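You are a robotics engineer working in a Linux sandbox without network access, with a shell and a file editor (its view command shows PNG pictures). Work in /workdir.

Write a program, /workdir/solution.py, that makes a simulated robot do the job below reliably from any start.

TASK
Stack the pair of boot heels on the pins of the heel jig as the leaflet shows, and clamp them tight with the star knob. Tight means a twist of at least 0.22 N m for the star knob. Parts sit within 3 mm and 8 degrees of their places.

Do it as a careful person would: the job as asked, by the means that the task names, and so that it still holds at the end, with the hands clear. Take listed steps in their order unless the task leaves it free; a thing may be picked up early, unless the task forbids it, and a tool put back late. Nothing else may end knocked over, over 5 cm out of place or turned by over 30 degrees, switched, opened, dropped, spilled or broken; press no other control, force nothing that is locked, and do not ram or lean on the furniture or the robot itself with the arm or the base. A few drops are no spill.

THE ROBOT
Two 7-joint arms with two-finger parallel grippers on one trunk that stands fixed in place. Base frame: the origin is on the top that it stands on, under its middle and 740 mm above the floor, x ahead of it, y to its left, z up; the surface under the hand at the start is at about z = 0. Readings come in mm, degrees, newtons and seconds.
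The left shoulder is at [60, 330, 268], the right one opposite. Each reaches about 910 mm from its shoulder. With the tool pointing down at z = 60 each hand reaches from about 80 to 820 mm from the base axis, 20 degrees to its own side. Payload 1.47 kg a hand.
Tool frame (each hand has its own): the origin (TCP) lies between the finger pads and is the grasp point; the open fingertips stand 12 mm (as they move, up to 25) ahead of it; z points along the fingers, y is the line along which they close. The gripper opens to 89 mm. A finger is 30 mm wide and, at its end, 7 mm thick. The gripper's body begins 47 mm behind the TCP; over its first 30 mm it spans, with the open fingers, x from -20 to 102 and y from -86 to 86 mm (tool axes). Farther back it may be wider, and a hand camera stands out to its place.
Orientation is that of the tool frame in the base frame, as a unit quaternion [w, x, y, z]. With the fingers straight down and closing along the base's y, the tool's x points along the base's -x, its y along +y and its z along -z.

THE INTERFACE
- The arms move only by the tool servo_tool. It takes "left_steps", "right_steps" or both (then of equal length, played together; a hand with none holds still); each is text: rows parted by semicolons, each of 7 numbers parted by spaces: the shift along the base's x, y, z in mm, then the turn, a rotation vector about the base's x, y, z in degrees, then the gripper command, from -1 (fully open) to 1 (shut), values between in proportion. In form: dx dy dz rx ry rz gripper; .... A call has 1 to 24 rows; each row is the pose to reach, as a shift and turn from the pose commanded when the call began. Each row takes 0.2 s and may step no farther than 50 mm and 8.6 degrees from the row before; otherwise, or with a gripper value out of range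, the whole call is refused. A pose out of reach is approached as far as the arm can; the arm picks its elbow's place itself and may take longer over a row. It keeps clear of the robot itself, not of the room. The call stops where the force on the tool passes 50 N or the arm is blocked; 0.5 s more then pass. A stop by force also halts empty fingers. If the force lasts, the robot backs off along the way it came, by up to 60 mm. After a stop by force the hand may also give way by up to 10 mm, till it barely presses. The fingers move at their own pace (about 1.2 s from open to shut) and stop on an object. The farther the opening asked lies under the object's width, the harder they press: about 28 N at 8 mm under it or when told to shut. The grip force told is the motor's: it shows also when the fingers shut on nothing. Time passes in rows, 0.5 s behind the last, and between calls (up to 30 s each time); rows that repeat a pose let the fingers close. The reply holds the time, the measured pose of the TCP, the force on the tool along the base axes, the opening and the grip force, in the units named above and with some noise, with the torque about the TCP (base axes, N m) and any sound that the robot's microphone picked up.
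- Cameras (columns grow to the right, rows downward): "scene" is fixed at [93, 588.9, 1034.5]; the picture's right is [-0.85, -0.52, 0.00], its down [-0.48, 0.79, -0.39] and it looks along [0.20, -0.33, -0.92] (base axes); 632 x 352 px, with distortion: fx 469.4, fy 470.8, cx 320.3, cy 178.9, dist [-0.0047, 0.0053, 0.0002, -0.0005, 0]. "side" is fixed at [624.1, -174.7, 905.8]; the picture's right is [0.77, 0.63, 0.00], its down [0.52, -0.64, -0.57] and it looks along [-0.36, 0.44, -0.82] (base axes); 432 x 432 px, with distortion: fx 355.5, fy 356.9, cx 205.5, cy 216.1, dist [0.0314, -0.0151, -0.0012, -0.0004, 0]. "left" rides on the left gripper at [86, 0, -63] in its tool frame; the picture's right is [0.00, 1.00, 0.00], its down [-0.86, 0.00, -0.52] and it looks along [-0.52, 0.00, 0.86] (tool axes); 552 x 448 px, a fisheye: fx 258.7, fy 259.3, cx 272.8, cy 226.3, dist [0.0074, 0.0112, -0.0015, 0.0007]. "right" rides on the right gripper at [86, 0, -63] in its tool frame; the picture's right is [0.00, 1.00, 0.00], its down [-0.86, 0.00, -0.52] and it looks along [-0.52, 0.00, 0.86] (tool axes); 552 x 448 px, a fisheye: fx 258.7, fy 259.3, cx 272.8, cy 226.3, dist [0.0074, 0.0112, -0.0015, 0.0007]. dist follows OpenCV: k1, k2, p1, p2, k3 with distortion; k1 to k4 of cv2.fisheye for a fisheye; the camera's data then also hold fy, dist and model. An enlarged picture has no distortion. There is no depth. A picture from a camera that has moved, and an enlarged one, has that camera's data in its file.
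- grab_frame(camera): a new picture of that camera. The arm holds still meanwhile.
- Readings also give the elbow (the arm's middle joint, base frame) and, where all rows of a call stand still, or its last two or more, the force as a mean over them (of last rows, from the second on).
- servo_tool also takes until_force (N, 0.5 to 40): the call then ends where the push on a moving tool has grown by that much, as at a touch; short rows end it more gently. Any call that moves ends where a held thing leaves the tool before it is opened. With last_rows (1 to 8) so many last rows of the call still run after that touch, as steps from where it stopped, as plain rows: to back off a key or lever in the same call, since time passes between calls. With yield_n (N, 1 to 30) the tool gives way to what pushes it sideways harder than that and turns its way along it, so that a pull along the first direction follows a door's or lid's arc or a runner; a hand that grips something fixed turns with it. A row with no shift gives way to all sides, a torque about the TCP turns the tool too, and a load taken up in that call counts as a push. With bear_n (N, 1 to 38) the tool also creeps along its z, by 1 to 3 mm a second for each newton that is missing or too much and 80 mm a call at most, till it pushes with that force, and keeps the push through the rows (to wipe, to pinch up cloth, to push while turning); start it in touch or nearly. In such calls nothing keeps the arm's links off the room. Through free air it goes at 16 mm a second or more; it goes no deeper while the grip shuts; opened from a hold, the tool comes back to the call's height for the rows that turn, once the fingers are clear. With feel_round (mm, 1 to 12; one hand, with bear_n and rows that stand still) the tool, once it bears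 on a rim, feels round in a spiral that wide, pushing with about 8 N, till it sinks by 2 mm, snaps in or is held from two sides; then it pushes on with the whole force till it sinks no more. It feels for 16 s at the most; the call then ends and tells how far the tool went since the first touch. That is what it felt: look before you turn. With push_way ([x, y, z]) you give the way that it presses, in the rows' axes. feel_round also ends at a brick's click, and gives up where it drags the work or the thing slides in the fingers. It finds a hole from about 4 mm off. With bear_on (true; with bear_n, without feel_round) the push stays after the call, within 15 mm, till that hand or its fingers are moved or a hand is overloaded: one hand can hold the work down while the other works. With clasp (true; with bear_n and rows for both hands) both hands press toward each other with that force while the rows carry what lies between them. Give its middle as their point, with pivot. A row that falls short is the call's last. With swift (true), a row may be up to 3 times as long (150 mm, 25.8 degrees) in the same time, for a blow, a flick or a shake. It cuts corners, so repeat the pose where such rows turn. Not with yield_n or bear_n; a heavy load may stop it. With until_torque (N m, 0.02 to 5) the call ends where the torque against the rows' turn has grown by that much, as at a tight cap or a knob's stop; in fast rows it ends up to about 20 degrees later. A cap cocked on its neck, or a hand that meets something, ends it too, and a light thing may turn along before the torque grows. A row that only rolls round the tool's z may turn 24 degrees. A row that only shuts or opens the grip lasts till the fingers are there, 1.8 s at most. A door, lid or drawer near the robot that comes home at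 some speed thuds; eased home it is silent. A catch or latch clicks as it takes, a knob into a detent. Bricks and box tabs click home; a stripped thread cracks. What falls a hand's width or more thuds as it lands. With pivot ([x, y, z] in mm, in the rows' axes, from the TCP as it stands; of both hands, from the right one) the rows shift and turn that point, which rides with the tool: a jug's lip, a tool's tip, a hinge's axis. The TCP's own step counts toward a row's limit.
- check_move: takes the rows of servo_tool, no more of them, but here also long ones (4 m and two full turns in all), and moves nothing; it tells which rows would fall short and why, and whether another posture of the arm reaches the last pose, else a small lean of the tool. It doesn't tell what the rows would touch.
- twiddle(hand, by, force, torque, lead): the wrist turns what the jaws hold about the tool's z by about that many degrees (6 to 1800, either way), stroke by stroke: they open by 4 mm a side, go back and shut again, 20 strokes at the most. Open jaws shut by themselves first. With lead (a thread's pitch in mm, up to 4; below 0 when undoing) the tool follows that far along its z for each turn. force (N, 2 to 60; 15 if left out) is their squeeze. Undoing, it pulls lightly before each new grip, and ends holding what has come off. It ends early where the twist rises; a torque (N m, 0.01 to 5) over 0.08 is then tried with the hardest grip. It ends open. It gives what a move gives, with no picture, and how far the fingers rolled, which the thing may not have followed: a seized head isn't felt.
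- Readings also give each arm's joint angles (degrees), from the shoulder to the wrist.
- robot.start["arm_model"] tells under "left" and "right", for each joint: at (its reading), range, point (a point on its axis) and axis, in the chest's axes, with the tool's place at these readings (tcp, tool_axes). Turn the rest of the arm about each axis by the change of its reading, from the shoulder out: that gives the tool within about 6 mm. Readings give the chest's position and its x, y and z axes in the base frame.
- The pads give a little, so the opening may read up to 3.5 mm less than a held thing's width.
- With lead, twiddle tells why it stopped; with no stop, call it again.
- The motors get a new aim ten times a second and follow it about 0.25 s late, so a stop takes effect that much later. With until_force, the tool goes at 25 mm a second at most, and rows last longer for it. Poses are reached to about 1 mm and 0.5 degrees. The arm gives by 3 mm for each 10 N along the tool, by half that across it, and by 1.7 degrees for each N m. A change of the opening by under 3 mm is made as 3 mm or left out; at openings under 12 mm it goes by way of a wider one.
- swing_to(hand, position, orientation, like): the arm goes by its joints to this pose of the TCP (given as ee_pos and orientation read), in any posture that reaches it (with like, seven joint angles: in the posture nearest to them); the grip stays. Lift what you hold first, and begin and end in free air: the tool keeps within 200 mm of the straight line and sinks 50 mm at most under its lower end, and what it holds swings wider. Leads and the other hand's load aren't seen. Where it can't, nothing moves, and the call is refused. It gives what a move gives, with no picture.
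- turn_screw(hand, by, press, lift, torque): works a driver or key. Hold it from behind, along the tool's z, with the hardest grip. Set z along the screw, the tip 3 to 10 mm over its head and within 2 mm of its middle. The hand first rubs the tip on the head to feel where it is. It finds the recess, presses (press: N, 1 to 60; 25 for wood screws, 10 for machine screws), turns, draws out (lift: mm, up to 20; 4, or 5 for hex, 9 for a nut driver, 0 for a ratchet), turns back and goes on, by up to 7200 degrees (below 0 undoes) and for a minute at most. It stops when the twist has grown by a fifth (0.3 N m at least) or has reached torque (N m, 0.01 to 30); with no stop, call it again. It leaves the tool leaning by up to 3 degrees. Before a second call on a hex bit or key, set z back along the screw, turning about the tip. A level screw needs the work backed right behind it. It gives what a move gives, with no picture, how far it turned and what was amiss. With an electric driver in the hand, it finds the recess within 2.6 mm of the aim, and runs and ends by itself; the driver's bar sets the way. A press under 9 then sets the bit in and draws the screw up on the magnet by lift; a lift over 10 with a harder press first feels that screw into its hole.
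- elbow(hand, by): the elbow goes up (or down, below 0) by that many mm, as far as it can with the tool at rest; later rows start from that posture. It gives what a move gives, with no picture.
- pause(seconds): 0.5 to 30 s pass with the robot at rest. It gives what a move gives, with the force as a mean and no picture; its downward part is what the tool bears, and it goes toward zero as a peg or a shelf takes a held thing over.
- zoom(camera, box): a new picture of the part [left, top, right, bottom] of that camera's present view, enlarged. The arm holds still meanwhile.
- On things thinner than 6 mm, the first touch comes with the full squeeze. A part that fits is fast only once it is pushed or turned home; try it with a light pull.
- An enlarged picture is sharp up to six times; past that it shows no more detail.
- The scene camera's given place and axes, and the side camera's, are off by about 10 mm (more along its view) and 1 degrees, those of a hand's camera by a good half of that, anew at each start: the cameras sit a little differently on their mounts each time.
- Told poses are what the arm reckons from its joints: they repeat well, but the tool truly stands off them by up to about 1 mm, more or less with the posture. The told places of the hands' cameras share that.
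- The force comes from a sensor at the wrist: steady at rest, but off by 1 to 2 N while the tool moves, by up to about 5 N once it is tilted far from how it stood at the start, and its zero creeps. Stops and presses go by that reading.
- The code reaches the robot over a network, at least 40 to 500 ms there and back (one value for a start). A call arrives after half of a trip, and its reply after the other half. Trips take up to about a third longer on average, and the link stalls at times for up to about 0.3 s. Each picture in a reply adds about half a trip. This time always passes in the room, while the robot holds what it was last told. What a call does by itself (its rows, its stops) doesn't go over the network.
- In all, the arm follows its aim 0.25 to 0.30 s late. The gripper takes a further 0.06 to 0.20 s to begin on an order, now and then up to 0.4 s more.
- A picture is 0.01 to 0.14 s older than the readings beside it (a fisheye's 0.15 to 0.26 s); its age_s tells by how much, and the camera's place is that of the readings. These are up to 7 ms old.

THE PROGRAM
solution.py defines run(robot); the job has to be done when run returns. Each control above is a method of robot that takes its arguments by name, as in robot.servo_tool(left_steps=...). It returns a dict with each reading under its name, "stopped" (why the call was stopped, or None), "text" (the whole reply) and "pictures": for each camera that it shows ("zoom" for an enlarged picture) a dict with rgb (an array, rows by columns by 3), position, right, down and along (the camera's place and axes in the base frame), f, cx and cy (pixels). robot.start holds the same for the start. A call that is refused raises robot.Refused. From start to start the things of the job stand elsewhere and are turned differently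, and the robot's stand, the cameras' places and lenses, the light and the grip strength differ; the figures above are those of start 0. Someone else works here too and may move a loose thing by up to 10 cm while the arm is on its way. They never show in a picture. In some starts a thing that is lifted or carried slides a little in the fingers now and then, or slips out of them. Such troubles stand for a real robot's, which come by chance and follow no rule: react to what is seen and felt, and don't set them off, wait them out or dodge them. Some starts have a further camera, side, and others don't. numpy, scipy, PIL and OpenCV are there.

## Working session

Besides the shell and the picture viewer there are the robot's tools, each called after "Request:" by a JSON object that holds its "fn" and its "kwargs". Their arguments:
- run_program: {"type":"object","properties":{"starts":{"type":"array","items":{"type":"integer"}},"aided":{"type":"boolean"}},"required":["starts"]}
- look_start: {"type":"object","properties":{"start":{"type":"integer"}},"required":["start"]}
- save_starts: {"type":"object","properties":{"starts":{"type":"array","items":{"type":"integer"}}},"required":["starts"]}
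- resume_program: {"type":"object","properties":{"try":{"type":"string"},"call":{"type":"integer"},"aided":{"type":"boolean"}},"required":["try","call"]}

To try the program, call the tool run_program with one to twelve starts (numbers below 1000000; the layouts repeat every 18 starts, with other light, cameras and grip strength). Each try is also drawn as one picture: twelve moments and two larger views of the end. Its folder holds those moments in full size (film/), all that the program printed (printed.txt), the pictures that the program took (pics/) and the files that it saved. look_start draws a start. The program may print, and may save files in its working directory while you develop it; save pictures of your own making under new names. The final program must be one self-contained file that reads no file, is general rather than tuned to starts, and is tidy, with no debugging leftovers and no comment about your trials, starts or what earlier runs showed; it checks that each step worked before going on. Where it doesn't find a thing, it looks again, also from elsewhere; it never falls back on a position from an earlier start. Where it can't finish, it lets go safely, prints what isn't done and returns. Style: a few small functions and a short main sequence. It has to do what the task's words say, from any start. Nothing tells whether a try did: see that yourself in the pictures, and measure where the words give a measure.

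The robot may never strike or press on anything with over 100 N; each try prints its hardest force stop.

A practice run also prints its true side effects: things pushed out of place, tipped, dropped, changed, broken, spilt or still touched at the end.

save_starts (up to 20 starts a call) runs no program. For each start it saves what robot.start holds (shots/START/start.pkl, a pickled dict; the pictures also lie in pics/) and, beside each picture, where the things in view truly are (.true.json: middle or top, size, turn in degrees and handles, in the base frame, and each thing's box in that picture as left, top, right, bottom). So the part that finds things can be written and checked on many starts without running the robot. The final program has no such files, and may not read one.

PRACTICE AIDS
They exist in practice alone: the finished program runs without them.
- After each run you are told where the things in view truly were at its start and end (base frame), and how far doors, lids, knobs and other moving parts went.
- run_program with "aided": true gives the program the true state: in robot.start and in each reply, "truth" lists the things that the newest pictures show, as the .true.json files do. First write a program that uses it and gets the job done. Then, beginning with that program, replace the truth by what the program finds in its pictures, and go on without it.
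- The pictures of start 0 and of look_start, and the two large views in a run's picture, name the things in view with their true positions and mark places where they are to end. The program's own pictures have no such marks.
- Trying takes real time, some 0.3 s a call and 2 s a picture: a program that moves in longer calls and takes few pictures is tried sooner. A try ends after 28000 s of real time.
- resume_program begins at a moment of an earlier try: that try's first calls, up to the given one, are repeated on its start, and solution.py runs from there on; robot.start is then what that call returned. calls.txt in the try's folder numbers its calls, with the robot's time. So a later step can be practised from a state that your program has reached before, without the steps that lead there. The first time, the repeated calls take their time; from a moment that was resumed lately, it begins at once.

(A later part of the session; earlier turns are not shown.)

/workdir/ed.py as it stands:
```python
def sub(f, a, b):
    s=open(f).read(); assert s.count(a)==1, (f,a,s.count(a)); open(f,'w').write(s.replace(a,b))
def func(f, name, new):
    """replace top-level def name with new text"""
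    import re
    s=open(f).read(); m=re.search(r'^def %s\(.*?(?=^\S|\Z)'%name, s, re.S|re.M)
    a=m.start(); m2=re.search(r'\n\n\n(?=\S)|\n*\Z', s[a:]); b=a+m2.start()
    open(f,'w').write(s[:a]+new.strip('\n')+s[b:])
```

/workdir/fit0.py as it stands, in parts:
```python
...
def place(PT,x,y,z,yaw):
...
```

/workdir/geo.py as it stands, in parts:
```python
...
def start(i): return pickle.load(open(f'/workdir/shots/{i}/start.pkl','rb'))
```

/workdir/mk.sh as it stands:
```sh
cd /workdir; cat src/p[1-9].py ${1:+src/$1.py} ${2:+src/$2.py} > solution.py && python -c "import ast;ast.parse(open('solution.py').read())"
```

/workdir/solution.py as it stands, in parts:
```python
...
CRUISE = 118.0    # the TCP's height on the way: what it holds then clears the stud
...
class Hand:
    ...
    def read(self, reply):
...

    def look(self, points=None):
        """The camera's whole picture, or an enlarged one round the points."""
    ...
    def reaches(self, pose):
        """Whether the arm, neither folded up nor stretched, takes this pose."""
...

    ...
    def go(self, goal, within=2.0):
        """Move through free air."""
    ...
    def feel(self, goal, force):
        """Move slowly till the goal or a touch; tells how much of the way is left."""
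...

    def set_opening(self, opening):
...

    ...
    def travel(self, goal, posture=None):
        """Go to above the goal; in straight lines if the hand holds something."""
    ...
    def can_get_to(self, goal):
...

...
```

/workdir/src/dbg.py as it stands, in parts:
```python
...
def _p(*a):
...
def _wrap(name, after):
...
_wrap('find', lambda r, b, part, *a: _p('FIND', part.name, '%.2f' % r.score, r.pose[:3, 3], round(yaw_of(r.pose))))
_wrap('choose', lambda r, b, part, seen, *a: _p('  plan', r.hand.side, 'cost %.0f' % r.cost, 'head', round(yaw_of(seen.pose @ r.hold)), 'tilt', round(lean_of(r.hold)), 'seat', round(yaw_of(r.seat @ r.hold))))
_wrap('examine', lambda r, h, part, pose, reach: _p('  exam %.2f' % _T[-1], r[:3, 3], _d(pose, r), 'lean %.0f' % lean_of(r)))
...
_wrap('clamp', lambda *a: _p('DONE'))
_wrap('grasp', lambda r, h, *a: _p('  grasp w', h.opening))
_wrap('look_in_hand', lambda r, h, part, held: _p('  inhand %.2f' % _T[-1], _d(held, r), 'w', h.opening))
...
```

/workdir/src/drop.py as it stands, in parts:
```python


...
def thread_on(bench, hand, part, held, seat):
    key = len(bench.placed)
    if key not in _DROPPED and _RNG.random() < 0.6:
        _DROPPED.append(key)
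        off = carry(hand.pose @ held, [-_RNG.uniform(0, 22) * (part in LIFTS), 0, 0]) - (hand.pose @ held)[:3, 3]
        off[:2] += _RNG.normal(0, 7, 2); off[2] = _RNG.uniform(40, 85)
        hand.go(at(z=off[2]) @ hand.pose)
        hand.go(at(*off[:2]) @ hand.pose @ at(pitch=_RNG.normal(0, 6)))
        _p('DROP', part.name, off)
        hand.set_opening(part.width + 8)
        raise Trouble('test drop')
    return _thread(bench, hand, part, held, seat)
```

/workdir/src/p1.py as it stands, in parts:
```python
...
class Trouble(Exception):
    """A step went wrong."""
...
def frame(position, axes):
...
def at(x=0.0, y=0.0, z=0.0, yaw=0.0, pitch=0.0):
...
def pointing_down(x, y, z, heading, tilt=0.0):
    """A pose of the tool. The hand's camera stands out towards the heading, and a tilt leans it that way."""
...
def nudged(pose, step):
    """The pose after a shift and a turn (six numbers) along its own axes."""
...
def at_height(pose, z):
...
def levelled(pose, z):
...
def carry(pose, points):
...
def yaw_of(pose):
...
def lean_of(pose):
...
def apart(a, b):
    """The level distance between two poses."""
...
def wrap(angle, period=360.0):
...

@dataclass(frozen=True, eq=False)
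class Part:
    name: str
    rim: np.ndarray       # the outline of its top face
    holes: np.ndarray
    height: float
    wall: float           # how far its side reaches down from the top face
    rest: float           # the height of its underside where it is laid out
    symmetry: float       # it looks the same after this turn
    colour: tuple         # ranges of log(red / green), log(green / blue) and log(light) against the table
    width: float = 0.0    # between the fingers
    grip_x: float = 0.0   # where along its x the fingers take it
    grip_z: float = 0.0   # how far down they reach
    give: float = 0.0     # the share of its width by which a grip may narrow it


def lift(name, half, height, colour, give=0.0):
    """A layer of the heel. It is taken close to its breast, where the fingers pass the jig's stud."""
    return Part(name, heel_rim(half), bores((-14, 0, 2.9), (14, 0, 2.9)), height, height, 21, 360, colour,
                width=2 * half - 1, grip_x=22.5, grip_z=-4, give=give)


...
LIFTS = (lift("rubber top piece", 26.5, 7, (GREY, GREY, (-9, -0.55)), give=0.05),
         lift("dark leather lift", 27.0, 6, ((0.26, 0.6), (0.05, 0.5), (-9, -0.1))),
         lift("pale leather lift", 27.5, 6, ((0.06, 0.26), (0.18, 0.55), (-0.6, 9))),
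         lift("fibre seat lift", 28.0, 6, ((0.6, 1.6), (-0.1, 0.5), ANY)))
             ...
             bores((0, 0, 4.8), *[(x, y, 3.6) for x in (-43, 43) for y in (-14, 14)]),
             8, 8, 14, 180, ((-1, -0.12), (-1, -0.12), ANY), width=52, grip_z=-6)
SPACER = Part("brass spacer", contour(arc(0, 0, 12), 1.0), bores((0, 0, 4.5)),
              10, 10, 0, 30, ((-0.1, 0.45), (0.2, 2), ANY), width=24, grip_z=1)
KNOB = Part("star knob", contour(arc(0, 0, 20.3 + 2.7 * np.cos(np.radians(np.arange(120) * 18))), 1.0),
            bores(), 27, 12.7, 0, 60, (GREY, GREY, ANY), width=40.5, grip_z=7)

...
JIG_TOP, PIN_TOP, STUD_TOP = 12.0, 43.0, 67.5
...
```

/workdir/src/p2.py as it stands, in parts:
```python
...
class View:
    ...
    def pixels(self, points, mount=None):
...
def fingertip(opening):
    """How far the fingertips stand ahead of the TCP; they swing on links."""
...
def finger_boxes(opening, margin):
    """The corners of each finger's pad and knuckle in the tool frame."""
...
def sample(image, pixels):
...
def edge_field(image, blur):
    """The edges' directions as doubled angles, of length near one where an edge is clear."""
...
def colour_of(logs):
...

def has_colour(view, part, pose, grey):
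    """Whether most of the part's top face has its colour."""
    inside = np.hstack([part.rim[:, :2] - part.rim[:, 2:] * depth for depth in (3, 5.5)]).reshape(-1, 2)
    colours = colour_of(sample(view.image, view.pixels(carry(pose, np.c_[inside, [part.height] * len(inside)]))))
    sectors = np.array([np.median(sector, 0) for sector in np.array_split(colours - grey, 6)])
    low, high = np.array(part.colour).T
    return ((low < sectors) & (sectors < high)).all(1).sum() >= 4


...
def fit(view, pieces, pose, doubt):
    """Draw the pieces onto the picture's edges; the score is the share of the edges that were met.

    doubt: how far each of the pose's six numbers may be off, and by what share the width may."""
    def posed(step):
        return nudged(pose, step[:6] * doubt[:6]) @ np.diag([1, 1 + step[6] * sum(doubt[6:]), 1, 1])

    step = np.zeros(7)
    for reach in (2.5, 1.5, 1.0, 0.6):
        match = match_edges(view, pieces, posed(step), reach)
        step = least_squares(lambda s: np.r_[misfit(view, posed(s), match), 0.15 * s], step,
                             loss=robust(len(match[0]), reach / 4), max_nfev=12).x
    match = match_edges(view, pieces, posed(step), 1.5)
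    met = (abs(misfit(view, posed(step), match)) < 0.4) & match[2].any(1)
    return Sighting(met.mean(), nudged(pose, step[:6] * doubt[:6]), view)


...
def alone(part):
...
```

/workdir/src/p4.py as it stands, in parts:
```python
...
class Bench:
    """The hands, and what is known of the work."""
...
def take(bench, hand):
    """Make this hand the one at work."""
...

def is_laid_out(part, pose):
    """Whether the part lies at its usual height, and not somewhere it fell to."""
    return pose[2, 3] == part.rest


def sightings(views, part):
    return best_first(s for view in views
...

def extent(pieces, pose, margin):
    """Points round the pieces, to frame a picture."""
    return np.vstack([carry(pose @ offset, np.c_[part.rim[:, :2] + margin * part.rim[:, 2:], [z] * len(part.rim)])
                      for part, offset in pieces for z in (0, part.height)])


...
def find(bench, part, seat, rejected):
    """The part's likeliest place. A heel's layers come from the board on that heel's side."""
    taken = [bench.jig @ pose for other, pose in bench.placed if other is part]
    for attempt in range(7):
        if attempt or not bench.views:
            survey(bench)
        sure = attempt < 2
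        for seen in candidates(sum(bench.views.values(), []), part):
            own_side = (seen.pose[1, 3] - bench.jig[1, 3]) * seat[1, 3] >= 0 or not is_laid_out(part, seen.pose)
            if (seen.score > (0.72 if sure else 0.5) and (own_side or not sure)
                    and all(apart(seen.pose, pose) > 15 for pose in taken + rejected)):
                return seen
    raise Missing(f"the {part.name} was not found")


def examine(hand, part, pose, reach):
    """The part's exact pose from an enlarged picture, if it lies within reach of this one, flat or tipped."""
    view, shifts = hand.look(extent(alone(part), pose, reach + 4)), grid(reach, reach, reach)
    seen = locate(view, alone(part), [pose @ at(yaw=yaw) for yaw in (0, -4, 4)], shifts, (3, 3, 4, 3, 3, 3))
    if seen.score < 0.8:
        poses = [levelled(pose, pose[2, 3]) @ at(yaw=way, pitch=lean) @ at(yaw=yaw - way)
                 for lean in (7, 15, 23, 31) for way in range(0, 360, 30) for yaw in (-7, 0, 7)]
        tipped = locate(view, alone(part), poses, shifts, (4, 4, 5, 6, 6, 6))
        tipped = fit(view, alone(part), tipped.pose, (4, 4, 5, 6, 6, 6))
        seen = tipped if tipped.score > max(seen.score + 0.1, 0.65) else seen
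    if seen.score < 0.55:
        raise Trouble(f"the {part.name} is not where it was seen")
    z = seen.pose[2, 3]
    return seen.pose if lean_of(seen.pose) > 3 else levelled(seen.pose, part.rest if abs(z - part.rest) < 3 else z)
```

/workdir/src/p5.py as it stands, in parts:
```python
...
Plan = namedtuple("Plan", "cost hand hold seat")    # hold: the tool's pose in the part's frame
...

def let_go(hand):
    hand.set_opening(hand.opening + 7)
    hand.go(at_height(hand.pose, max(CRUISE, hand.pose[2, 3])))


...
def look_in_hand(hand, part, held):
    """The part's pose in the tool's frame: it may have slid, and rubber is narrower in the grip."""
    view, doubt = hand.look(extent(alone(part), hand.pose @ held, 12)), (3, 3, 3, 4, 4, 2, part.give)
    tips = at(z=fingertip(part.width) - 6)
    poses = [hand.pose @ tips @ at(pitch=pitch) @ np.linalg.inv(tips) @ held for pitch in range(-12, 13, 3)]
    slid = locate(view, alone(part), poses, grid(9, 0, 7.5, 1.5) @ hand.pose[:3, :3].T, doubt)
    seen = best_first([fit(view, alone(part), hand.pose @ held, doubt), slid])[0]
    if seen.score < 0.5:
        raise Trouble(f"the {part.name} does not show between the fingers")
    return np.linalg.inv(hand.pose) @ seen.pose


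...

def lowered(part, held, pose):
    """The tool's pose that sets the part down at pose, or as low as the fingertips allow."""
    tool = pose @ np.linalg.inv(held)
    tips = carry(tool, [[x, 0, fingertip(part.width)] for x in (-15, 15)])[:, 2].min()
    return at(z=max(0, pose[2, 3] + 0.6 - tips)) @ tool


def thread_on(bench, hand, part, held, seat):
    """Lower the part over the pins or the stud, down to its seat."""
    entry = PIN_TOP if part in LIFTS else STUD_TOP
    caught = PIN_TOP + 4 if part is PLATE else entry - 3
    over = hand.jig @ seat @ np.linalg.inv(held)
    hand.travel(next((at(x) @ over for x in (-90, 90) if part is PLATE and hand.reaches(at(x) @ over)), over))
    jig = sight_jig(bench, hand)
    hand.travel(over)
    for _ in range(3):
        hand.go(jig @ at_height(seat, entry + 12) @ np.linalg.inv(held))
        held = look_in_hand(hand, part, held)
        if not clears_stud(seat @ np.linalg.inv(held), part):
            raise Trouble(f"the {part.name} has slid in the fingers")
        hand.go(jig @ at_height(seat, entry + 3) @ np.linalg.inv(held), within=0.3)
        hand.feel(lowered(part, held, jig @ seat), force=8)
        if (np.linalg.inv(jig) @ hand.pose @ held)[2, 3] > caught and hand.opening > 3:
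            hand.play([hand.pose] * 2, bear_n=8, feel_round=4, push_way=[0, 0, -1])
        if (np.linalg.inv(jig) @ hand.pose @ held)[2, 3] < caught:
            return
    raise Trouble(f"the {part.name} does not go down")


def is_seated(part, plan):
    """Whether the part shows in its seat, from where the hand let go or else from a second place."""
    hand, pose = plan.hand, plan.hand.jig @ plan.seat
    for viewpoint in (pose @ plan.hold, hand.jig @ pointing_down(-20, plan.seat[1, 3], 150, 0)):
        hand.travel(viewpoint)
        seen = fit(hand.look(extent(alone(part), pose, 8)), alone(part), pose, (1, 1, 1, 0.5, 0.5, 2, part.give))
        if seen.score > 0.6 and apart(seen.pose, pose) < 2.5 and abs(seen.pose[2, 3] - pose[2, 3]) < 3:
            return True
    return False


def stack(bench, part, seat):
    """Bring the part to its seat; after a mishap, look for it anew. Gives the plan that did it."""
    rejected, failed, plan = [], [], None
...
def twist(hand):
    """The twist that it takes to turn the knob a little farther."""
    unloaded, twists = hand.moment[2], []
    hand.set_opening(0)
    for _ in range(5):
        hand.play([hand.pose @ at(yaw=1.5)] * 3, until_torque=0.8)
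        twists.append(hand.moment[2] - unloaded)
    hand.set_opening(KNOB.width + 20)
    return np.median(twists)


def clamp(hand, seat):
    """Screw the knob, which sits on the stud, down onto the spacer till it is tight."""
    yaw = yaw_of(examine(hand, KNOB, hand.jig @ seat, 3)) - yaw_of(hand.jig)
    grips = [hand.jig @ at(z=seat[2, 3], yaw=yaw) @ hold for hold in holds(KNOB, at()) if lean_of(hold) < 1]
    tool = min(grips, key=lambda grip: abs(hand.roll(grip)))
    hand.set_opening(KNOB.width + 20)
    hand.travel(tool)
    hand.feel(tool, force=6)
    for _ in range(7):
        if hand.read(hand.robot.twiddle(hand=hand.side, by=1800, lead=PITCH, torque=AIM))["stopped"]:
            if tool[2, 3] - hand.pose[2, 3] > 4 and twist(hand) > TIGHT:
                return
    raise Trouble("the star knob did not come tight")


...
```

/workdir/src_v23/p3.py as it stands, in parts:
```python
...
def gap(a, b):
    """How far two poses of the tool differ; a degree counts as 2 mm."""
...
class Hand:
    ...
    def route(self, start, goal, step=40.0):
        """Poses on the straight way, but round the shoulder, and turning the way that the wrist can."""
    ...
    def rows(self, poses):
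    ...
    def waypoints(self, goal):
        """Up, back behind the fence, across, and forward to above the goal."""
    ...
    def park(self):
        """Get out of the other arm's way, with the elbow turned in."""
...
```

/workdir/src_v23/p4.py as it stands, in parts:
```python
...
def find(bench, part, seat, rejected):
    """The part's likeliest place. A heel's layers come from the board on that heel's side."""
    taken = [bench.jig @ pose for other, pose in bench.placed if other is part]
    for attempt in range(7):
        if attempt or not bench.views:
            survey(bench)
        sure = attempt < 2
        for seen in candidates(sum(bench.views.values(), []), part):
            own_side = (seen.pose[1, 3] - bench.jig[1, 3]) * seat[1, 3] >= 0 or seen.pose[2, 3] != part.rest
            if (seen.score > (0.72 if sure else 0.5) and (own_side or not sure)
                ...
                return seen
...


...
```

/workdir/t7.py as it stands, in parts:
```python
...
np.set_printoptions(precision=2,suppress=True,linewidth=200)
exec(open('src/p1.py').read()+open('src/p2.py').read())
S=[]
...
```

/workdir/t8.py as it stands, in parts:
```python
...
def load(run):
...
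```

View /workdir/v/a.png

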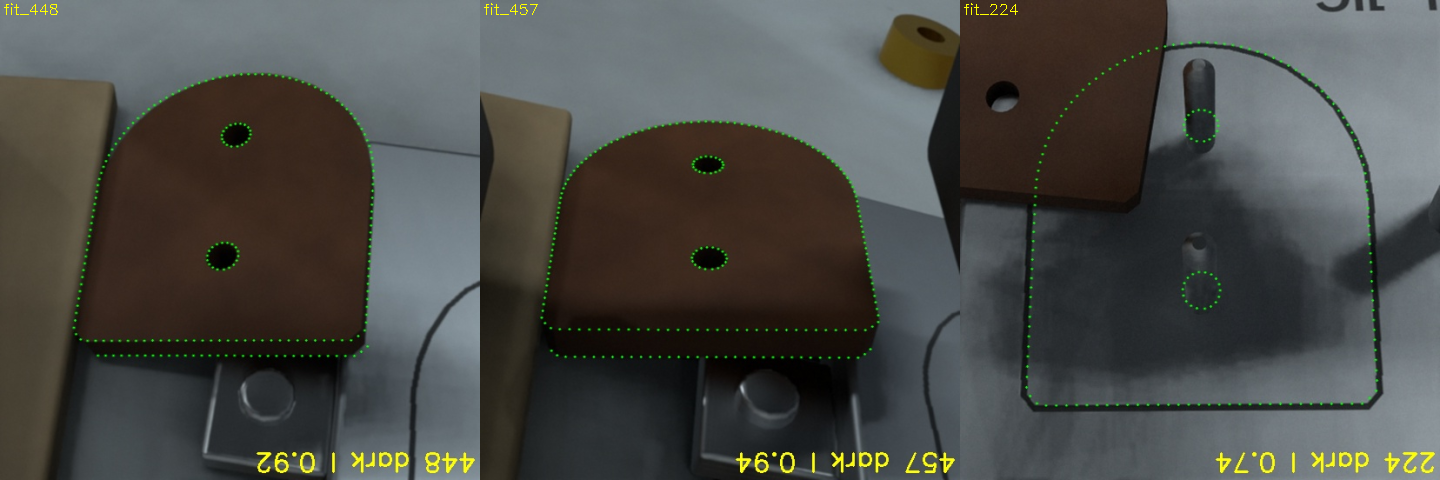

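```bash
cd /workdir; python - <<'EOF'
from ed import *
sub('src/p1.py','''    width: float = 0.0    # between the fingers
    grip_x: float = 0.0   # where along its x the fingers take it
    grip_z: float = 0.0   # how far down they reach
''','''    grips: tuple = ()     # the first is the usual one; the others serve where it has no room
    grip_z: float = 0.0   # how far down the fingers reach
''')
sub('src/p1.py','''@dataclass(frozen=True, eq=False)''','''Grip = namedtuple("Grip", "width x heading", defaults=(0, 0))    # x: where along the part the fingers take it


@dataclass(frozen=True, eq=False)''')
sub('src/p1.py',"width=2 * half - 1, grip_x=22.5, grip_z=-4, give=give)","(Grip(2 * half - 1, 22.5), Grip(half + 33, 14 - half / 2, 90)), grip_z=-4, give=give)")
sub('src/p1.py',"ANY), width=52, grip_z=-6)","ANY), (Grip(52), Grip(52, -27), Grip(52, 27)), grip_z=-6)")
sub('src/p1.py',"width=24, grip_z=1)","(Grip(24),), grip_z=1)")
sub('src/p1.py',"width=40.5, grip_z=7)","(Grip(40.5),), grip_z=7)")
sub('src/p2.py','''    doubt: how far each of the pose's six numbers may be off, and by what share the width may."""
    def posed(step):
        return nudged(pose, step[:6] * doubt[:6]) @ np.diag([1, 1 + step[6] * sum(doubt[6:]), 1, 1])

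    step = np.zeros(7)
''','''    doubt: how far each of the pose's six numbers may be off, then by what share length and width may."""
    def posed(step):
        return nudged(pose, step * doubt) @ np.diag([*(1 + step * doubt)[6:], 1, 1])

    step, doubt = np.zeros(8), np.r_[doubt, 0, 0][:8]
''')
sub('src/p2.py',"nudged(pose, step[:6] * doubt[:6]), view)","nudged(pose, step * doubt), view)")
sub('src/p2.py','''def has_colour(view, part, pose, grey):
    """Whether most of the part's top face has its colour."""
    inside = np.hstack([part.rim[:, :2] - part.rim[:, 2:] * depth for depth in (3, 5.5)]).reshape(-1, 2)
    colours = colour_of(sample(view.image, view.pixels(carry(pose, np.c_[inside, [part.height] * len(inside)]))))
''','''def ring(part, pose, margin, z):
    """Points that run round the part, at a margin outside its rim and at height z on it."""
    return carry(pose, np.c_[part.rim[:, :2] + margin * part.rim[:, 2:], np.full(len(part.rim), z)])


def stands_out(view, part, pose):
    """Whether the part's top differs from what lies round it, as the inside of a printed outline does not."""
    inside, outside = (sample(view.image, view.pixels(ring(part, pose, side, part.height))) for side in (-2.5, 2.5))
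    return np.percentile(np.linalg.norm(inside - outside, axis=1), 35) > 0.2


def has_colour(view, part, pose, grey):
    """Whether most of the part's top face has its colour."""
    inside = np.hstack([ring(part, pose, margin, part.height) for margin in (-3, -5.5)]).reshape(-1, 3)
    colours = colour_of(sample(view.image, view.pixels(inside)))
''')
func('src/p4.py','extent','''
def extent(pieces, pose, margin):
    """Points round the pieces, to frame a picture."""
    return np.vstack([ring(part, pose @ offset, margin, z) for part, offset in pieces for z in (0, part.height)])
''')
sub('src/p4.py','''def is_laid_out(part, pose):
    """Whether the part lies at its usual height, and not somewhere it fell to."""
    return pose[2, 3] == part.rest


''','')
sub('src/p4.py',"or not is_laid_out(part, seen.pose)","or seen.pose[2, 3] != part.rest")
sub('src/p4.py','''    z = seen.pose[2, 3]
    return seen.pose if lean_of(seen.pose) > 3 else levelled(seen.pose, part.rest if abs(z - part.rest) < 3 else z)
''','''    return seen.pose if lean_of(seen.pose) > 4 else levelled(seen.pose, seen.pose[2, 3])
''')
s=open('src/p5.py').read()
a=s.index('Plan = '); b=s.index('def let_go(')
s=s[:a]+'''Plan = namedtuple("Plan", "cost hand width hold seat")    # hold: the tool's pose in the part's frame
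CAMERA = [[108, -25, -64], [108, 25, -64]]                # the hand camera's outer corners in the tool's frame


def holds(part, grip, tilts=(0, 6, 12, 17, 21)):
    """The tool's poses on the part for this grip: every heading that suits it, upright or tilted."""
    return [pointing_down(grip.x, 0, part.grip_z + 15 * np.sin(np.radians(tilt)), grip.heading + heading, tilt)
            @ at(z=-fingertip(grip.width)) for heading in np.arange(0, 360, min(part.symmetry, 180)) for tilt in tilts]


def clears_stud(tool, width):
    """Whether the fingers, at this pose in the jig's frame, can let go without touching the stud."""
    stud = carry(np.linalg.inv(tool), [[0, 0, z] for z in np.linspace(JIG_TOP, STUD_TOP, 12)])
    boxes = np.array(finger_boxes(width + 6, margin=0))
    outside = np.maximum(boxes.min(1) - stud[:, None], stud[:, None] - boxes.max(1)).clip(0)
    return np.linalg.norm(outside, axis=-1).min() > 4.5


def crowding(seen, part, width, hold):
    """The share of the room beside the part, where the fingers go, that shows edges of other things."""
    view = seen.view
    edges = np.linalg.norm(edge_field(view.image, 1.0), axis=2)
    outline = view.pixels(extent(alone(part), seen.pose, 5))
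    cv2.fillConvexPoly(edges, cv2.convexHull(outline.round().astype(np.int32)), 0)
    room = [[x, side * (width / 2 + y), 5] for x in range(-18, 19, 3) for y in range(0, 25, 3) for side in (-1, 1)]
    return (sample(edges, view.pixels(carry(seen.pose @ levelled(hold, 0), room))) > 0.5).mean()


def drawbacks(bench, part, seen, grip, hold, failed):
    """What speaks against a hold: tilt, the leaflet (it leans back), things beside the part, earlier failures."""
    tool = seen.pose @ hold
    if carry(tool, CAMERA)[:, 2].min() < 40 or not clears_stud(np.linalg.inv(bench.jig) @ tool, grip.width):
        return np.inf
    corners = carry(tool, np.vstack([*finger_boxes(grip.width + 12, margin=0), CAMERA]))
    overhang = max(0, (corners[:, 0] - 0.55 * corners[:, 2]).max() - bench.jig[0, 3] - 150)
    failures = sum(abs(wrap(yaw_of(tool) - yaw_of(other), 180)) < 20 and apart(tool, other) < 18 for other in failed)
    cost, tilt = overhang + 150 * failures + 100 * (grip != part.grips[0]), lean_of(hold) + lean_of(tool)
    if part in LIFTS:
        return cost + 0.5 * tilt + 20 * (abs(yaw_of(hold)) > 135)
    return cost + 1.5 * tilt + 200 * crowding(seen, part, grip.width, hold)


def plans(bench, part, seen, seat, failed):
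    """All the ways to bring the part to its seat, the best first."""
    found = []
    for grip, hold in ((grip, hold) for grip in part.grips for hold in holds(part, grip)):
        tool, cost = seen.pose @ hold, drawbacks(bench, part, seen, grip, hold, failed)
        seats = [seat @ at(yaw=yaw) for yaw in np.arange(0, 360, part.symmetry)]
        seats = [pose for pose in seats if clears_stud(pose @ hold, grip.width)]
        for hand in bench.hands:
            usable = [pose for pose in seats if hand.reaches(bench.jig @ pose @ hold)]
            if usable and cost < np.inf and hand.reaches(tool) and hand.reaches(at_height(tool, CRUISE)):
                best = min(usable, key=lambda pose: abs(hand.roll(bench.jig @ pose @ hold)))
                roll = abs(hand.roll(tool)) + abs(hand.roll(bench.jig @ best @ hold))
                found.append(Plan(cost + roll / 60 + 19 * (hand.side == "left"), hand, grip.width, hold, best))
    return sorted(found, key=lambda plan: plan.cost)


def choose(bench, part, seen, seat, failed):
    for plan in plans(bench, part, seen, seat, failed):
        take(bench, plan.hand)
        if plan.hand.can_get_to(seen.pose @ plan.hold):
            return plan
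    raise Trouble(f"the {part.name} is out of reach")


# ---------------------------------------------------------------- taking and placing

def grasp(part, pose, plan):
    """Close the fingers on the part; gives its pose in the tool's frame.

    The fingertips move ahead as they shut, so the hand feels for the ground below its hold and draws back."""
    hand, hold = plan.hand, plan.hold
    above = at(z=part.height + 10 - hold[2, 3] + fingertip(plan.width)) @ hold
    hand.go(at_height(pose @ above, CRUISE))
    if hand.feel(pose @ above, force=6) > 3:
        raise Trouble(f"something is in the way above the {part.name}")
    pose = examine(hand, part, pose, 3)
    hand.go(pose @ above, within=0.6)
    if hand.feel(pose @ at(z=-3) @ hold, force=5) + part.grip_z > part.height - 1:
        raise Trouble(f"something is in the way beside the {part.name}")
    hand.go(at(*3 * pose[:3, 2]) @ hand.pose)
    hand.set_opening(0)
    hand.source = hand.pose
    if abs(hand.opening - plan.width) > 4:
        raise Trouble(f"the fingers missed the {part.name}")
    return np.linalg.inv(hand.pose) @ pose


def fetch(bench, part, seat, rejected, failed):
    """Find the part and take it. Places and grips that prove bad are added to rejected and failed."""
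    seen = find(bench, part, seat, rejected)
    rejected.append(seen.pose)
    for reach in (12, 6):    # a part that turns out to lie tipped needs a second plan
        plan = choose(bench, part, seen, seat, failed)
        plan.hand.travel(seen.pose @ plan.hold)
        plan.hand.set_opening(plan.width + 12)
        seen = seen._replace(pose=examine(plan.hand, part, seen.pose, reach))
        if lean_of(seen.pose) < 1:
            break
    rejected.pop()
    failed.append(seen.pose @ plan.hold)
    held = grasp(part, seen.pose, plan)
    failed.pop()
    return plan, held


'''+s[b:]
s=s.replace('''    view, doubt = hand.look(extent(alone(part), hand.pose @ held, 12)), (3, 3, 3, 4, 4, 2, part.give)
    tips = at(z=fingertip(part.width) - 6)''','''    view, tips = hand.look(extent(alone(part), hand.pose @ held, 12)), at(z=fingertip(hand.opening) - 6)
    doubt = (3, 3, 3, 4, 4, 2, *part.give * held[1, :2])''')
s=s.replace("def lowered(part, held, pose):","def lowered(hand, held, pose):").replace("fingertip(part.width)] for x in (-15, 15)","fingertip(hand.opening)] for x in (-15, 15)").replace("lowered(part, held","lowered(hand, held")
s=s.replace("clears_stud(seat @ np.linalg.inv(held), part)","clears_stud(seat @ np.linalg.inv(held), hand.opening)")
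s=s.replace("KNOB.width + 20","KNOB.grips[0].width + 20").replace("for hold in holds(KNOB, at()) if lean_of(hold) < 1]","for hold in holds(KNOB, KNOB.grips[0], tilts=[0])]")
open('src/p5.py','w').write(s)
func('src/p5.py','is_seated','''
def is_seated(part, plan):
    """Whether the part shows in its seat, from where the hand let go or else from a second place."""
    hand, pose = plan.hand, plan.hand.jig @ plan.seat
    for viewpoint in (pose @ plan.hold, hand.jig @ pointing_down(-20, plan.seat[1, 3], 150, 0)):
        hand.travel(viewpoint)
        view = hand.look(extent(alone(part), pose, 8))
        seen = fit(view, alone(part), pose, (1, 1, 1, 0.5, 0.5, 2, *part.give * plan.hold[:2, 1]))
        in_place = apart(seen.pose, pose) < 2.5 and abs(seen.pose[2, 3] - pose[2, 3]) < 3
        if seen.score > 0.6 and in_place and stands_out(view, part, seen.pose):
            return True
    return False
''')
sub('src/dbg.py',"_wrap('grasp', lambda r, h, *a: _p('  grasp w', h.opening))","_wrap('grasp', lambda r, part, pose, plan: _p('  grasp w', plan.hand.opening))")
sub('src/dbg.py',"'cost %.0f' % r.cost,","'cost %.0f' % r.cost, 'w', r.width,")
sub('src/drop.py',"part.width + 8","hand.opening + 8")
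sub('src/drop.py',"< 0.6:","< (0.35 if part in LIFTS else 0.9):")
EOF
sh mk.sh dbg drop; grep -n 'part.width\|grip_x\|is_laid' solution.py; python -m pyflakes solution.py 2>&1 | head
```

```text
python3.13: No module named pyflakes
```

Request:
{"fn": "run_program", "kwargs": {"starts": [24,25,26,27]}}

```text
start 24: the program ran to its end; ended at 388 s after 318 calls; force stops 0; side effects: none; picture: runs/025_start24/film.png
truly, at the start (base frame, mm): rubber top piece middle [241.0, 232.0, 25.0], turned -89.0 degrees; rubber top piece middle [191.0, -315.0, 25.0], turned -102.0 degrees; dark leather lift middle [156.0, 134.0, 24.0], turned -83.0 degrees; dark leather lift middle [214.0, -226.0, 24.0], turned -105.0 degrees; pale leather lift middle [149.0, 226.0, 24.0], turned -86.0 degrees; pale leather lift middle [280.0, -338.0, 24.0], turned -105.0 degrees; fibre seat lift middle [247.0, 141.0, 24.0], turned -86.0 degrees; fibre seat lift middle [303.0, -249.0, 24.0], turned -108.0 degrees; press plate middle [370.0, 2.0, 18.0], turned -64.0 degrees; brass spacer middle [418.0, -119.0, 5.0], turned -42.0 degrees; star knob middle [407.0, -199.0, 14.0], turned 15.0 degrees; heel leaflet middle [569.0, -97.0, 133.0], turned -91.0 degrees; wooden block middle [370.0, 2.0, 7.0], turned -64.0 degrees; lift board middle [198.0, 183.0, 11.0], turned -86.0 degrees
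truly, at the end (base frame, mm): rubber top piece middle [269.0, -17.0, 16.0], turned -90.0 degrees; rubber top piece middle [269.0, -103.0, 16.0], turned -90.0 degrees; dark leather lift middle [269.0, -103.0, 22.0], turned -90.0 degrees; dark leather lift middle [136.0, -225.0, 7.0], turned -119.0 degrees; pale leather lift middle [149.0, 226.0, 24.0], turned -86.0 degrees; pale leather lift middle [280.0, -338.0, 24.0], turned -105.0 degrees; fibre seat lift middle [247.0, 141.0, 24.0], turned -86.0 degrees; fibre seat lift middle [303.0, -249.0, 24.0], turned -108.0 degrees; press plate middle [370.0, 2.0, 18.0], turned -64.0 degrees; brass spacer middle [418.0, -119.0, 5.0], turned -42.0 degrees; star knob middle [407.0, -199.0, 14.0], turned 15.0 degrees
Looking again: test drop.
Looking again: the dark leather lift is out of reach.
Looking again: the dark leather lift is not where it was seen.
Looking again: the dark leather lift is out of reach.
Stopped: the dark leather lift was not found. Still to do: put on the dark leather lift, put on the pale leather lift, put on the pale leather lift, put on the fibre seat lift, put on the fibre seat lift, put on the press plate, put on the brass spacer, put on the star knob, tighten the star knob.

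start 25: the program ran to its end; ended at 528 s after 308 calls; force stops 0; side effects: none; picture: runs/025_start25/film.png
truly, at the start (base frame, mm): rubber top piece middle [274.0, 412.0, 25.0], turned -80.0 degrees; rubber top piece middle [351.0, -187.0, 25.0], turned -63.0 degrees; dark leather lift middle [205.0, 301.0, 24.0], turned -74.0 degrees; dark leather lift middle [313.0, -104.0, 24.0], turned -66.0 degrees; pale leather lift middle [184.0, 391.0, 24.0], turned -77.0 degrees; pale leather lift middle [434.0, -150.0, 24.0], turned -66.0 degrees; fibre seat lift middle [294.0, 322.0, 24.0], turned -77.0 degrees; fibre seat lift middle [396.0, -66.0, 24.0], turned -69.0 degrees; press plate middle [430.0, 147.0, 18.0], turned -81.0 degrees; brass spacer middle [187.0, -22.0, 5.0], turned 9.0 degrees; star knob middle [443.0, 312.0, 14.0], turned -156.0 degrees; heel leaflet middle [616.0, 104.0, 133.0], turned -92.0 degrees; lift board middle [373.0, -127.0, 11.0], turned -66.0 degrees; lift board middle [239.0, 356.0, 11.0], turned -77.0 degrees; die spring middle [421.0, -302.0, 31.0], turned 90.0 degrees; hook punch middle [315.0, -302.0, 31.0], turned 90.0 degrees
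truly, at the end (base frame, mm): rubber top piece middle [319.0, 133.0, 16.0], turned -90.0 degrees; rubber top piece middle [319.0, 47.0, 16.0], turned -90.0 degrees; dark leather lift middle [149.0, 283.0, 14.0], turned -83.0 degrees; dark leather lift middle [319.0, 47.0, 22.0], turned -90.0 degrees; pale leather lift middle [184.0, 391.0, 24.0], turned -77.0 degrees; pale leather lift middle [434.0, -150.0, 24.0], turned -66.0 degrees; fibre seat lift middle [294.0, 322.0, 24.0], turned -77.0 degrees; fibre seat lift middle [396.0, -66.0, 24.0], turned -69.0 degrees; press plate middle [430.0, 147.0, 18.0], turned -81.0 degrees; brass spacer middle [187.0, -22.0, 5.0], turned 9.0 degrees; star knob middle [443.0, 312.0, 14.0], turned -156.0 degrees
Looking again: test drop.
Looking again: test drop.
Looking again: the dark leather lift is out of reach.
Stopped: the dark leather lift was not found. Still to do: put on the dark leather lift, put on the pale leather lift, put on the pale leather lift, put on the fibre seat lift, put on the fibre seat lift, put on the press plate, put on the brass spacer, put on the star knob, tighten the star knob.

start 26: the program ran to its end; ended at 1193 s after 639 calls; force stops 0; side effects: none; picture: runs/025_start26/film.png
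truly, at the start (base frame, mm): rubber top piece middle [307.0, 219.0, 25.0], turned -95.0 degrees; rubber top piece middle [227.0, -329.0, 25.0], turned -87.0 degrees; dark leather lift middle [212.0, 131.0, 24.0], turned -89.0 degrees; dark leather lift middle [226.0, -237.0, 24.0], turned -90.0 degrees; pale leather lift middle [215.0, 222.0, 24.0], turned -92.0 degrees; pale leather lift middle [319.0, -329.0, 24.0], turned -90.0 degrees; fibre seat lift middle [303.0, 127.0, 24.0], turned -92.0 degrees; fibre seat lift middle [318.0, -237.0, 24.0], turned -93.0 degrees; press plate middle [406.0, -27.0, 18.0], turned -93.0 degrees; brass spacer middle [401.0, -263.0, 5.0], turned 143.0 degrees; star knob middle [142.0, 11.0, 14.0], turned 29.0 degrees; heel leaflet middle [582.0, -60.0, 133.0], turned -90.0 degrees; wooden block middle [406.0, -27.0, 7.0], turned -93.0 degrees; lift board middle [259.0, 175.0, 11.0], turned -92.0 degrees; lift board middle [272.0, -283.0, 11.0], turned -90.0 degrees
truly, at the end (base frame, mm): rubber top piece middle [269.0, -17.0, 16.0], turned -90.0 degrees; rubber top piece middle [269.0, -103.0, 15.0], turned -90.0 degrees; dark leather lift middle [269.0, -17.0, 22.0], turned -90.0 degrees; dark leather lift middle [269.0, -103.0, 22.0], turned -90.0 degrees; pale leather lift middle [268.0, -17.0, 28.0], turned -90.0 degrees; pale leather lift middle [269.0, -103.0, 28.0], turned -90.0 degrees; fibre seat lift middle [268.0, -17.0, 34.0], turned -90.0 degrees; fibre seat lift middle [268.0, -103.0, 34.0], turned -90.0 degrees; press plate middle [268.0, -61.0, 41.0], turned -90.0 degrees; brass spacer middle [269.0, -60.0, 50.0], turned 41.0 degrees; star knob middle [268.0, -60.0, 68.0], turned -69.0 degrees
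Looking again: test drop.
Looking again: test drop.
Looking again: test drop.
Looking again: test drop.
Looking again: test drop.
Looking again: test drop.
Looking again: test drop.
Both heels are stacked and clamped tight.

start 27: the program ran to its end; ended at 761 s after 507 calls; force stops 0; side effects: none; picture: runs/025_start27/film.png
truly, at the start (base frame, mm): rubber top piece middle [411.0, 314.0, 25.0], turned -93.0 degrees; rubber top piece middle [232.0, -262.0, 25.0], turned -98.0 degrees; dark leather lift middle [319.0, 222.0, 24.0], turned -87.0 degrees; dark leather lift middle [250.0, -171.0, 24.0], turned -101.0 degrees; pale leather lift middle [319.0, 314.0, 24.0], turned -90.0 degrees; pale leather lift middle [322.0, -279.0, 24.0], turned -101.0 degrees; fibre seat lift middle [410.0, 222.0, 24.0], turned -90.0 degrees; fibre seat lift middle [339.0, -189.0, 24.0], turned -104.0 degrees; press plate middle [416.0, 82.0, 18.0], turned -85.0 degrees; brass spacer middle [90.0, 181.0, 5.0], turned 82.0 degrees; star knob middle [455.0, -52.0, 14.0], turned 68.0 degrees; wooden block middle [416.0, 82.0, 7.0], turned -85.0 degrees; lift board middle [364.0, 268.0, 11.0], turned -90.0 degrees; heel leaflet middle [612.0, -63.0, 133.0], turned -93.0 degrees; lift board middle [285.0, -225.0, 11.0], turned -101.0 degrees
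truly, at the end (base frame, mm): rubber top piece middle [319.0, 33.0, 15.0], turned -89.0 degrees; rubber top piece middle [319.0, -53.0, 15.0], turned -90.0 degrees; dark leather lift middle [319.0, 33.0, 22.0], turned -89.0 degrees; dark leather lift middle [319.0, -53.0, 22.0], turned -90.0 degrees; pale leather lift middle [318.0, 33.0, 28.0], turned -90.0 degrees; pale leather lift middle [318.0, -53.0, 28.0], turned -90.0 degrees; fibre seat lift middle [318.0, 33.0, 34.0], turned -90.0 degrees; fibre seat lift middle [318.0, -53.0, 34.0], turned -90.0 degrees; press plate middle [318.0, -9.0, 41.0], turned -90.0 degrees; brass spacer middle [105.0, 202.0, 5.0], turned -157.0 degrees; star knob middle [455.0, -52.0, 14.0], turned 68.0 degrees; lift board middle [364.0, 268.0, 11.0], turned -90.0 degrees; wooden block middle [417.0, 82.0, 7.0], turned -86.0 degrees
Looking again: test drop.
Looking again: test drop.
Looking again: test drop.
Looking again: the right arm fell short.
Stopped: the right arm fell short. Still to do: put on the brass spacer, put on the star knob, tighten the star knob.
```

```bash
cd /workdir; for s in 24 25; do echo == $s; sed -n '/DROP dark/,$p' runs/025_start$s/dbg.txt | grep -v 'survey\|fetch' | cut -c1-130 | head -14; done; echo == 27;  sed -n '/DROP brass/,$p' runs/025_start27/dbg.txt | grep -v 'survey\|fetch' | cut -c1-150 | head -30
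```

```text
== 24
 94   123 DROP dark leather lift [-36.22  -7.23  45.27]
104   134   seated False 0.67 [-0.65 -0.52 -8.69 -0.37  1.83  0.2 ]
114   148 FIND dark leather lift 0.87 [ 134.6  -226.81    0.27] -24
130   169 cal left [ -0.85  -2.24 -15.13  -0.51  -0.41   0.04] [267.97 -59.63] -0.13
139   172   plan right cost 122 w 60.0 head 66 tilt 21 seat 90
143   177   exam 0.94 [ 135.14 -224.88    4.29] [-0.3   1.98  4.02  2.26 -8.06 -4.9 ] lean 8
159   179   !! choose the dark leather lift is out of reach
191   224 FIND dark leather lift 0.94 [152.   131.64  21.  ] 5
192   224   plan right cost 2 w 53.0 head 5 tilt 0 seat 0
196   228   exam 0.95 [153.92 134.05  20.63] [ 2.11  2.25 -0.37  0.    0.    2.45] lean 0
198   234   feel left [-0.05 -0.11  0.11] F [ 0.3 -0.1  0. ]
200   235   exam 0.98 [153.8  133.81  21.  ] [-0.15 -0.22  0.37  0.    0.    0.03] lean 0
204   240   feel left [0.17 0.22 0.05] F [ 0.5 -0.1  0.2]
206   243   grasp w 53.2
== 25
192   318 DROP dark leather lift [-17.54 -12.04  53.32]
202   332   seated False 0.65 [-0.48  0.5  -9.25  0.53  1.59 -0.07]
219   365 FIND dark leather lift 0.74 [166.   286.33  21.  ] 106
233   369   !! choose the dark leather lift is out of reach
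241   386   seated False 0.54 [ 1.31 -0.41 -4.31 -0.22 -1.49 -0.77]
305   519   !! find the dark leather lift was not found
308   528 END max left elbow 381.9
== 27
```

```bash
cd /workdir; sed -n '/FIND brass/,$p' runs/025_start27/dbg.txt | cut -c1-150 | head -30; sed -n '/DROP dark/,$p' runs/025_start24/dbg.txt | grep -v 'survey\|fetch' | cut -c1-130 | tail -12;  sed -n 143,160p runs/025_start24/calls.txt | tr '\n' ';'; ls runs/025_start25/film; python - <<'EOF'
import pickle
s=pickle.load(open('shots/0/start.pkl','rb'))
for j in s['arm_model']['right'].items(): print(j)
EOF
```

```text
428   689 FIND brass spacer 0.87 [ 90.  182.7   0. ] 15
471   689   plan right cost 65 w 24 head -135 tilt 21 seat 60
475   714   exam 1.00 [ 90.46 181.8   -0.89] [ 0.21 -0.99 -0.89  0.    0.   -3.85] lean 0
477   721   feel left [ 0.12  0.13 -0.15] F [ 0.  -1.4  0.4]
479   722   exam 0.99 [ 90.12 181.51  -0.4 ] [-0.39 -0.22  0.49  0.    0.   -4.08] lean 0
484   730   feel left [-0.53  0.22  1.55] F [-0.1 -1.6  4.5]
486   733   grasp w 23.2
507   761 END max left elbow 330.9
206   243   grasp w 53.2
210   248   jig 0.87 [ 0.58  0.12  0.04  0.    0.   -0.06]
213   250   inhand 0.98 [-0.4  -0.1  -0.32 -0.23 -0.06  0.05] w 53.2
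218   256   feel left [-0.69 -0.3   0.33] F [-3.   0.2  0.9]
222   260   seated True 0.81 [ 0.32 -0.2   0.    0.06 -0.25  0.01]
222   260 FIND dark leather lift 0.94 [152.   131.64  21.  ] 5
223   260   plan right cost 2 w 53.0 head 5 tilt 0 seat 0
227   264   !! examine the dark leather lift is not where it was seen
239   284 FIND dark leather lift 0.88 [ 133.71 -226.33   -4.44] -24
253   288   !! choose the dark leather lift is out of reach
314   379   !! find the dark leather lift was not found
318   388 END max left elbow 311.1
143 176.8 s zoom;144 179.4 s swing_to;145 179.4 s check_move;146 179.5 s check_move;147 179.5 s check_move;148 179.5 s check_move;149 179.6 s check_move;150 179.6 s check_move;151 179.7 s check_move;152 179.7 s check_move;153 179.8 s check_move;154 179.8 s check_move;155 179.8 s check_move;156 179.9 s check_move;157 179.9 s check_move;158 180.0 s check_move;159 180.0 s check_move;160 182.1 s pause;00_0s.png
01_29s.png
02_54s.png
03_85s.png
04_108s.png
05_137s.png
06_174s.png
07_217s.png
08_272s.png
09_359s.png
10_448s.png
11_528s.png
('at', [46.25, 6.1, 4.22, 98.47, -0.61, 75.49, -129.47])
('range', [[-175.0, 175.0], [-116.0, 118.0], [-175.0, 175.0], [-3.0, 181.0], [-175.0, 175.0], [-95.0, 178.0], [-175.0, 175.0]])
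('point', [[60.0, -330.0, 0.0], [60.0, -330.0, 0.0], [81.5, -307.5, 291.4], [114.8, -267.2, 285.8], [338.2, 3.5, 274.7], [338.2, 3.5, 274.7], [386.6, 62.0, 177.7]])
('axis', [[0.0, 0.0, 1.0], [-0.7223, 0.6915, 0.0], [0.0735, 0.0768, 0.9943], [-0.771, 0.6368, 0.0078], [0.6148, 0.7475, -0.2514], [-0.7727, 0.6348, -0.0024], [0.0013, -0.0022, -1.0]])
('slides', [False, False, False, False, False, False, False])
('tcp', [386.8, 61.6, 27.9])
('tool_axes', [[-1.0, -0.0012, -0.0013], [-0.0011, 1.0, -0.0022], [0.0013, -0.0022, -1.0]])
```

```bash
cd /workdir; sed -n '/FIND brass/,/seated/p' runs/023_start9/dbg.txt | cut -c1-150 | head -12; sed -n 484,507p runs/025_start27/calls.txt | tr '\n' ';'; for d in runs/02[0-3]_start*; do awk -v d=$d '/FIND/{c=$1; n=$4" "$0} /plan/{ if ($1-c>4 && $1-c!=23) print d, $1-c, substr(n,1,80), $0}' $d/dbg.txt; done | grep -v 'rubber\|left cost' | cut -c1-190 | awk '{$3="";$4="";$5="";print}'
```

```text
373   472 FIND brass spacer 0.87 [ 90.   182.17   0.  ] 15
416   472   plan right cost 66 head -135 tilt 21 seat 60
420   486   exam 0.98 [ 89.71 182.2   -0.92] [-0.27  0.11 -0.92  0.12  0.09 -0.2 ]
423   488   exam 0.99 [ 89.65 182.29  -0.55] [-0.04  0.1   0.37  0.04  0.15 -0.12]
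428   494   feel left [0.56 0.15 0.05] F [0.2 0.2 0.1]
429   496   grasp w 23.5
433   504   jig 0.70 [ 0.32  0.21 -1.3   0.    0.   -0.17]
436   507   inhand 0.92 [-1.34 -2.14  0.16 -0.03  0.1  -0.11] w 23.5
441   513   feel left [-0.11  0.54  0.61] F [-0.5  0.4  2.6]
445   518   seated True 0.84 [-0.18 -0.08 -0.78  0.02 -0.02 -0.01]
484 729.9 s servo_tool;485 731.3 s servo_tool;486 733.2 s servo_tool;487 734.9 s servo_tool;488 736.2 s servo_tool;489 737.3 s servo_tool;490 738.4 s servo_tool;491 739.5 s servo_tool;492 741.9 s pause;493 743.0 s servo_tool;494 744.1 s servo_tool;495 745.2 s servo_tool;496 746.3 s servo_tool;497 747.8 s servo_tool;498 749.0 s servo_tool;499 750.1 s servo_tool;500 751.2 s servo_tool;501 752.3 s servo_tool;502 754.7 s pause;503 756.2 s servo_tool;504 757.4 s servo_tool;505 758.6 s servo_tool;506 759.7 s servo_tool;507 760.8 s servo_tool;runs/023_start10 21    FIND star knob 0.82 [ 92. -201.47 0. ] 0 362 404 plan right cost 80 head 60 tilt 21 seat 60
runs/023_start11 42    FIND brass spacer 0.89 [124. 200.34 0. ] 15 360 389 plan right cost 61 head -45 tilt 17 seat 60
runs/023_start9 43    FIND brass spacer 0.87 [ 90. 182.17 0. ] 15 416 472 plan right cost 66 head -135 tilt 21 seat 60
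```

View /workdir/runs/025_start27/film.png

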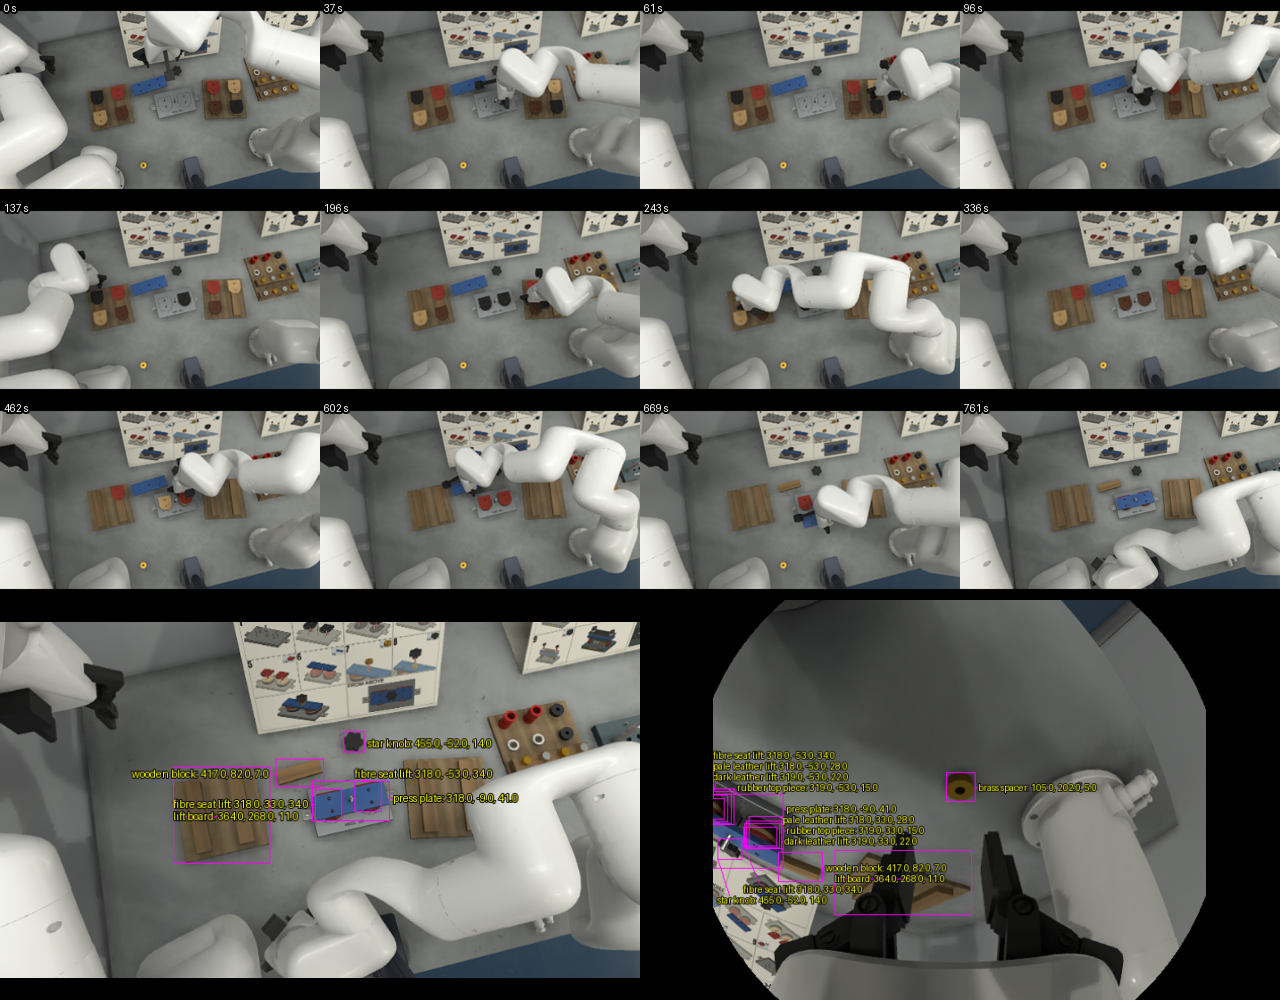

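```bash
cd /workdir; cat > src/reach.py <<'EOF'


def _run(robot):
    import re, collections
    bench = Bench(robot)
    r, l = bench.hands
    out = []
    for hand, other, targets in ((r, l, [(90, 181), (110, 220), (150, 260), (200, 290), (70, 60), (92, -201), (135, -225), (190, -280)]),):
        other.park()
        hand.travel(pointing_down(300, 0, 118, 0))
        for x, y in targets:
            _p('target', x, y)
            for tilt in (-20, 0, 12, 21, 30):
                line = ''
                for heading in range(-180, 180, 45):
                    goal = pointing_down(x, y, 5, heading, tilt) @ at(z=-24)
                    stops = [hand.pose, *hand.waypoints(goal), goal]
                    poses = [pose for a, b in zip(stops, stops[1:]) if gap(a, b) > 2 for pose in hand.route(a, b)[::-4][::-1]]
                    text = robot.check_move(**hand.rows(poses[-24:]))['text']
                    ok = 'short' not in text
                    out.append((x, y, tilt, heading, ok, hand.reaches(goal), goal, text))
                    line += ' %s%s' % ('Y' if ok else '.', 'r' if hand.reaches(goal) else ' ')
                _p('%4d' % tilt, line)
    pickle.dump(out, open('reach.pkl', 'wb'))
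EOF
sh mk.sh dbg reach
```

```text
(no output)
```

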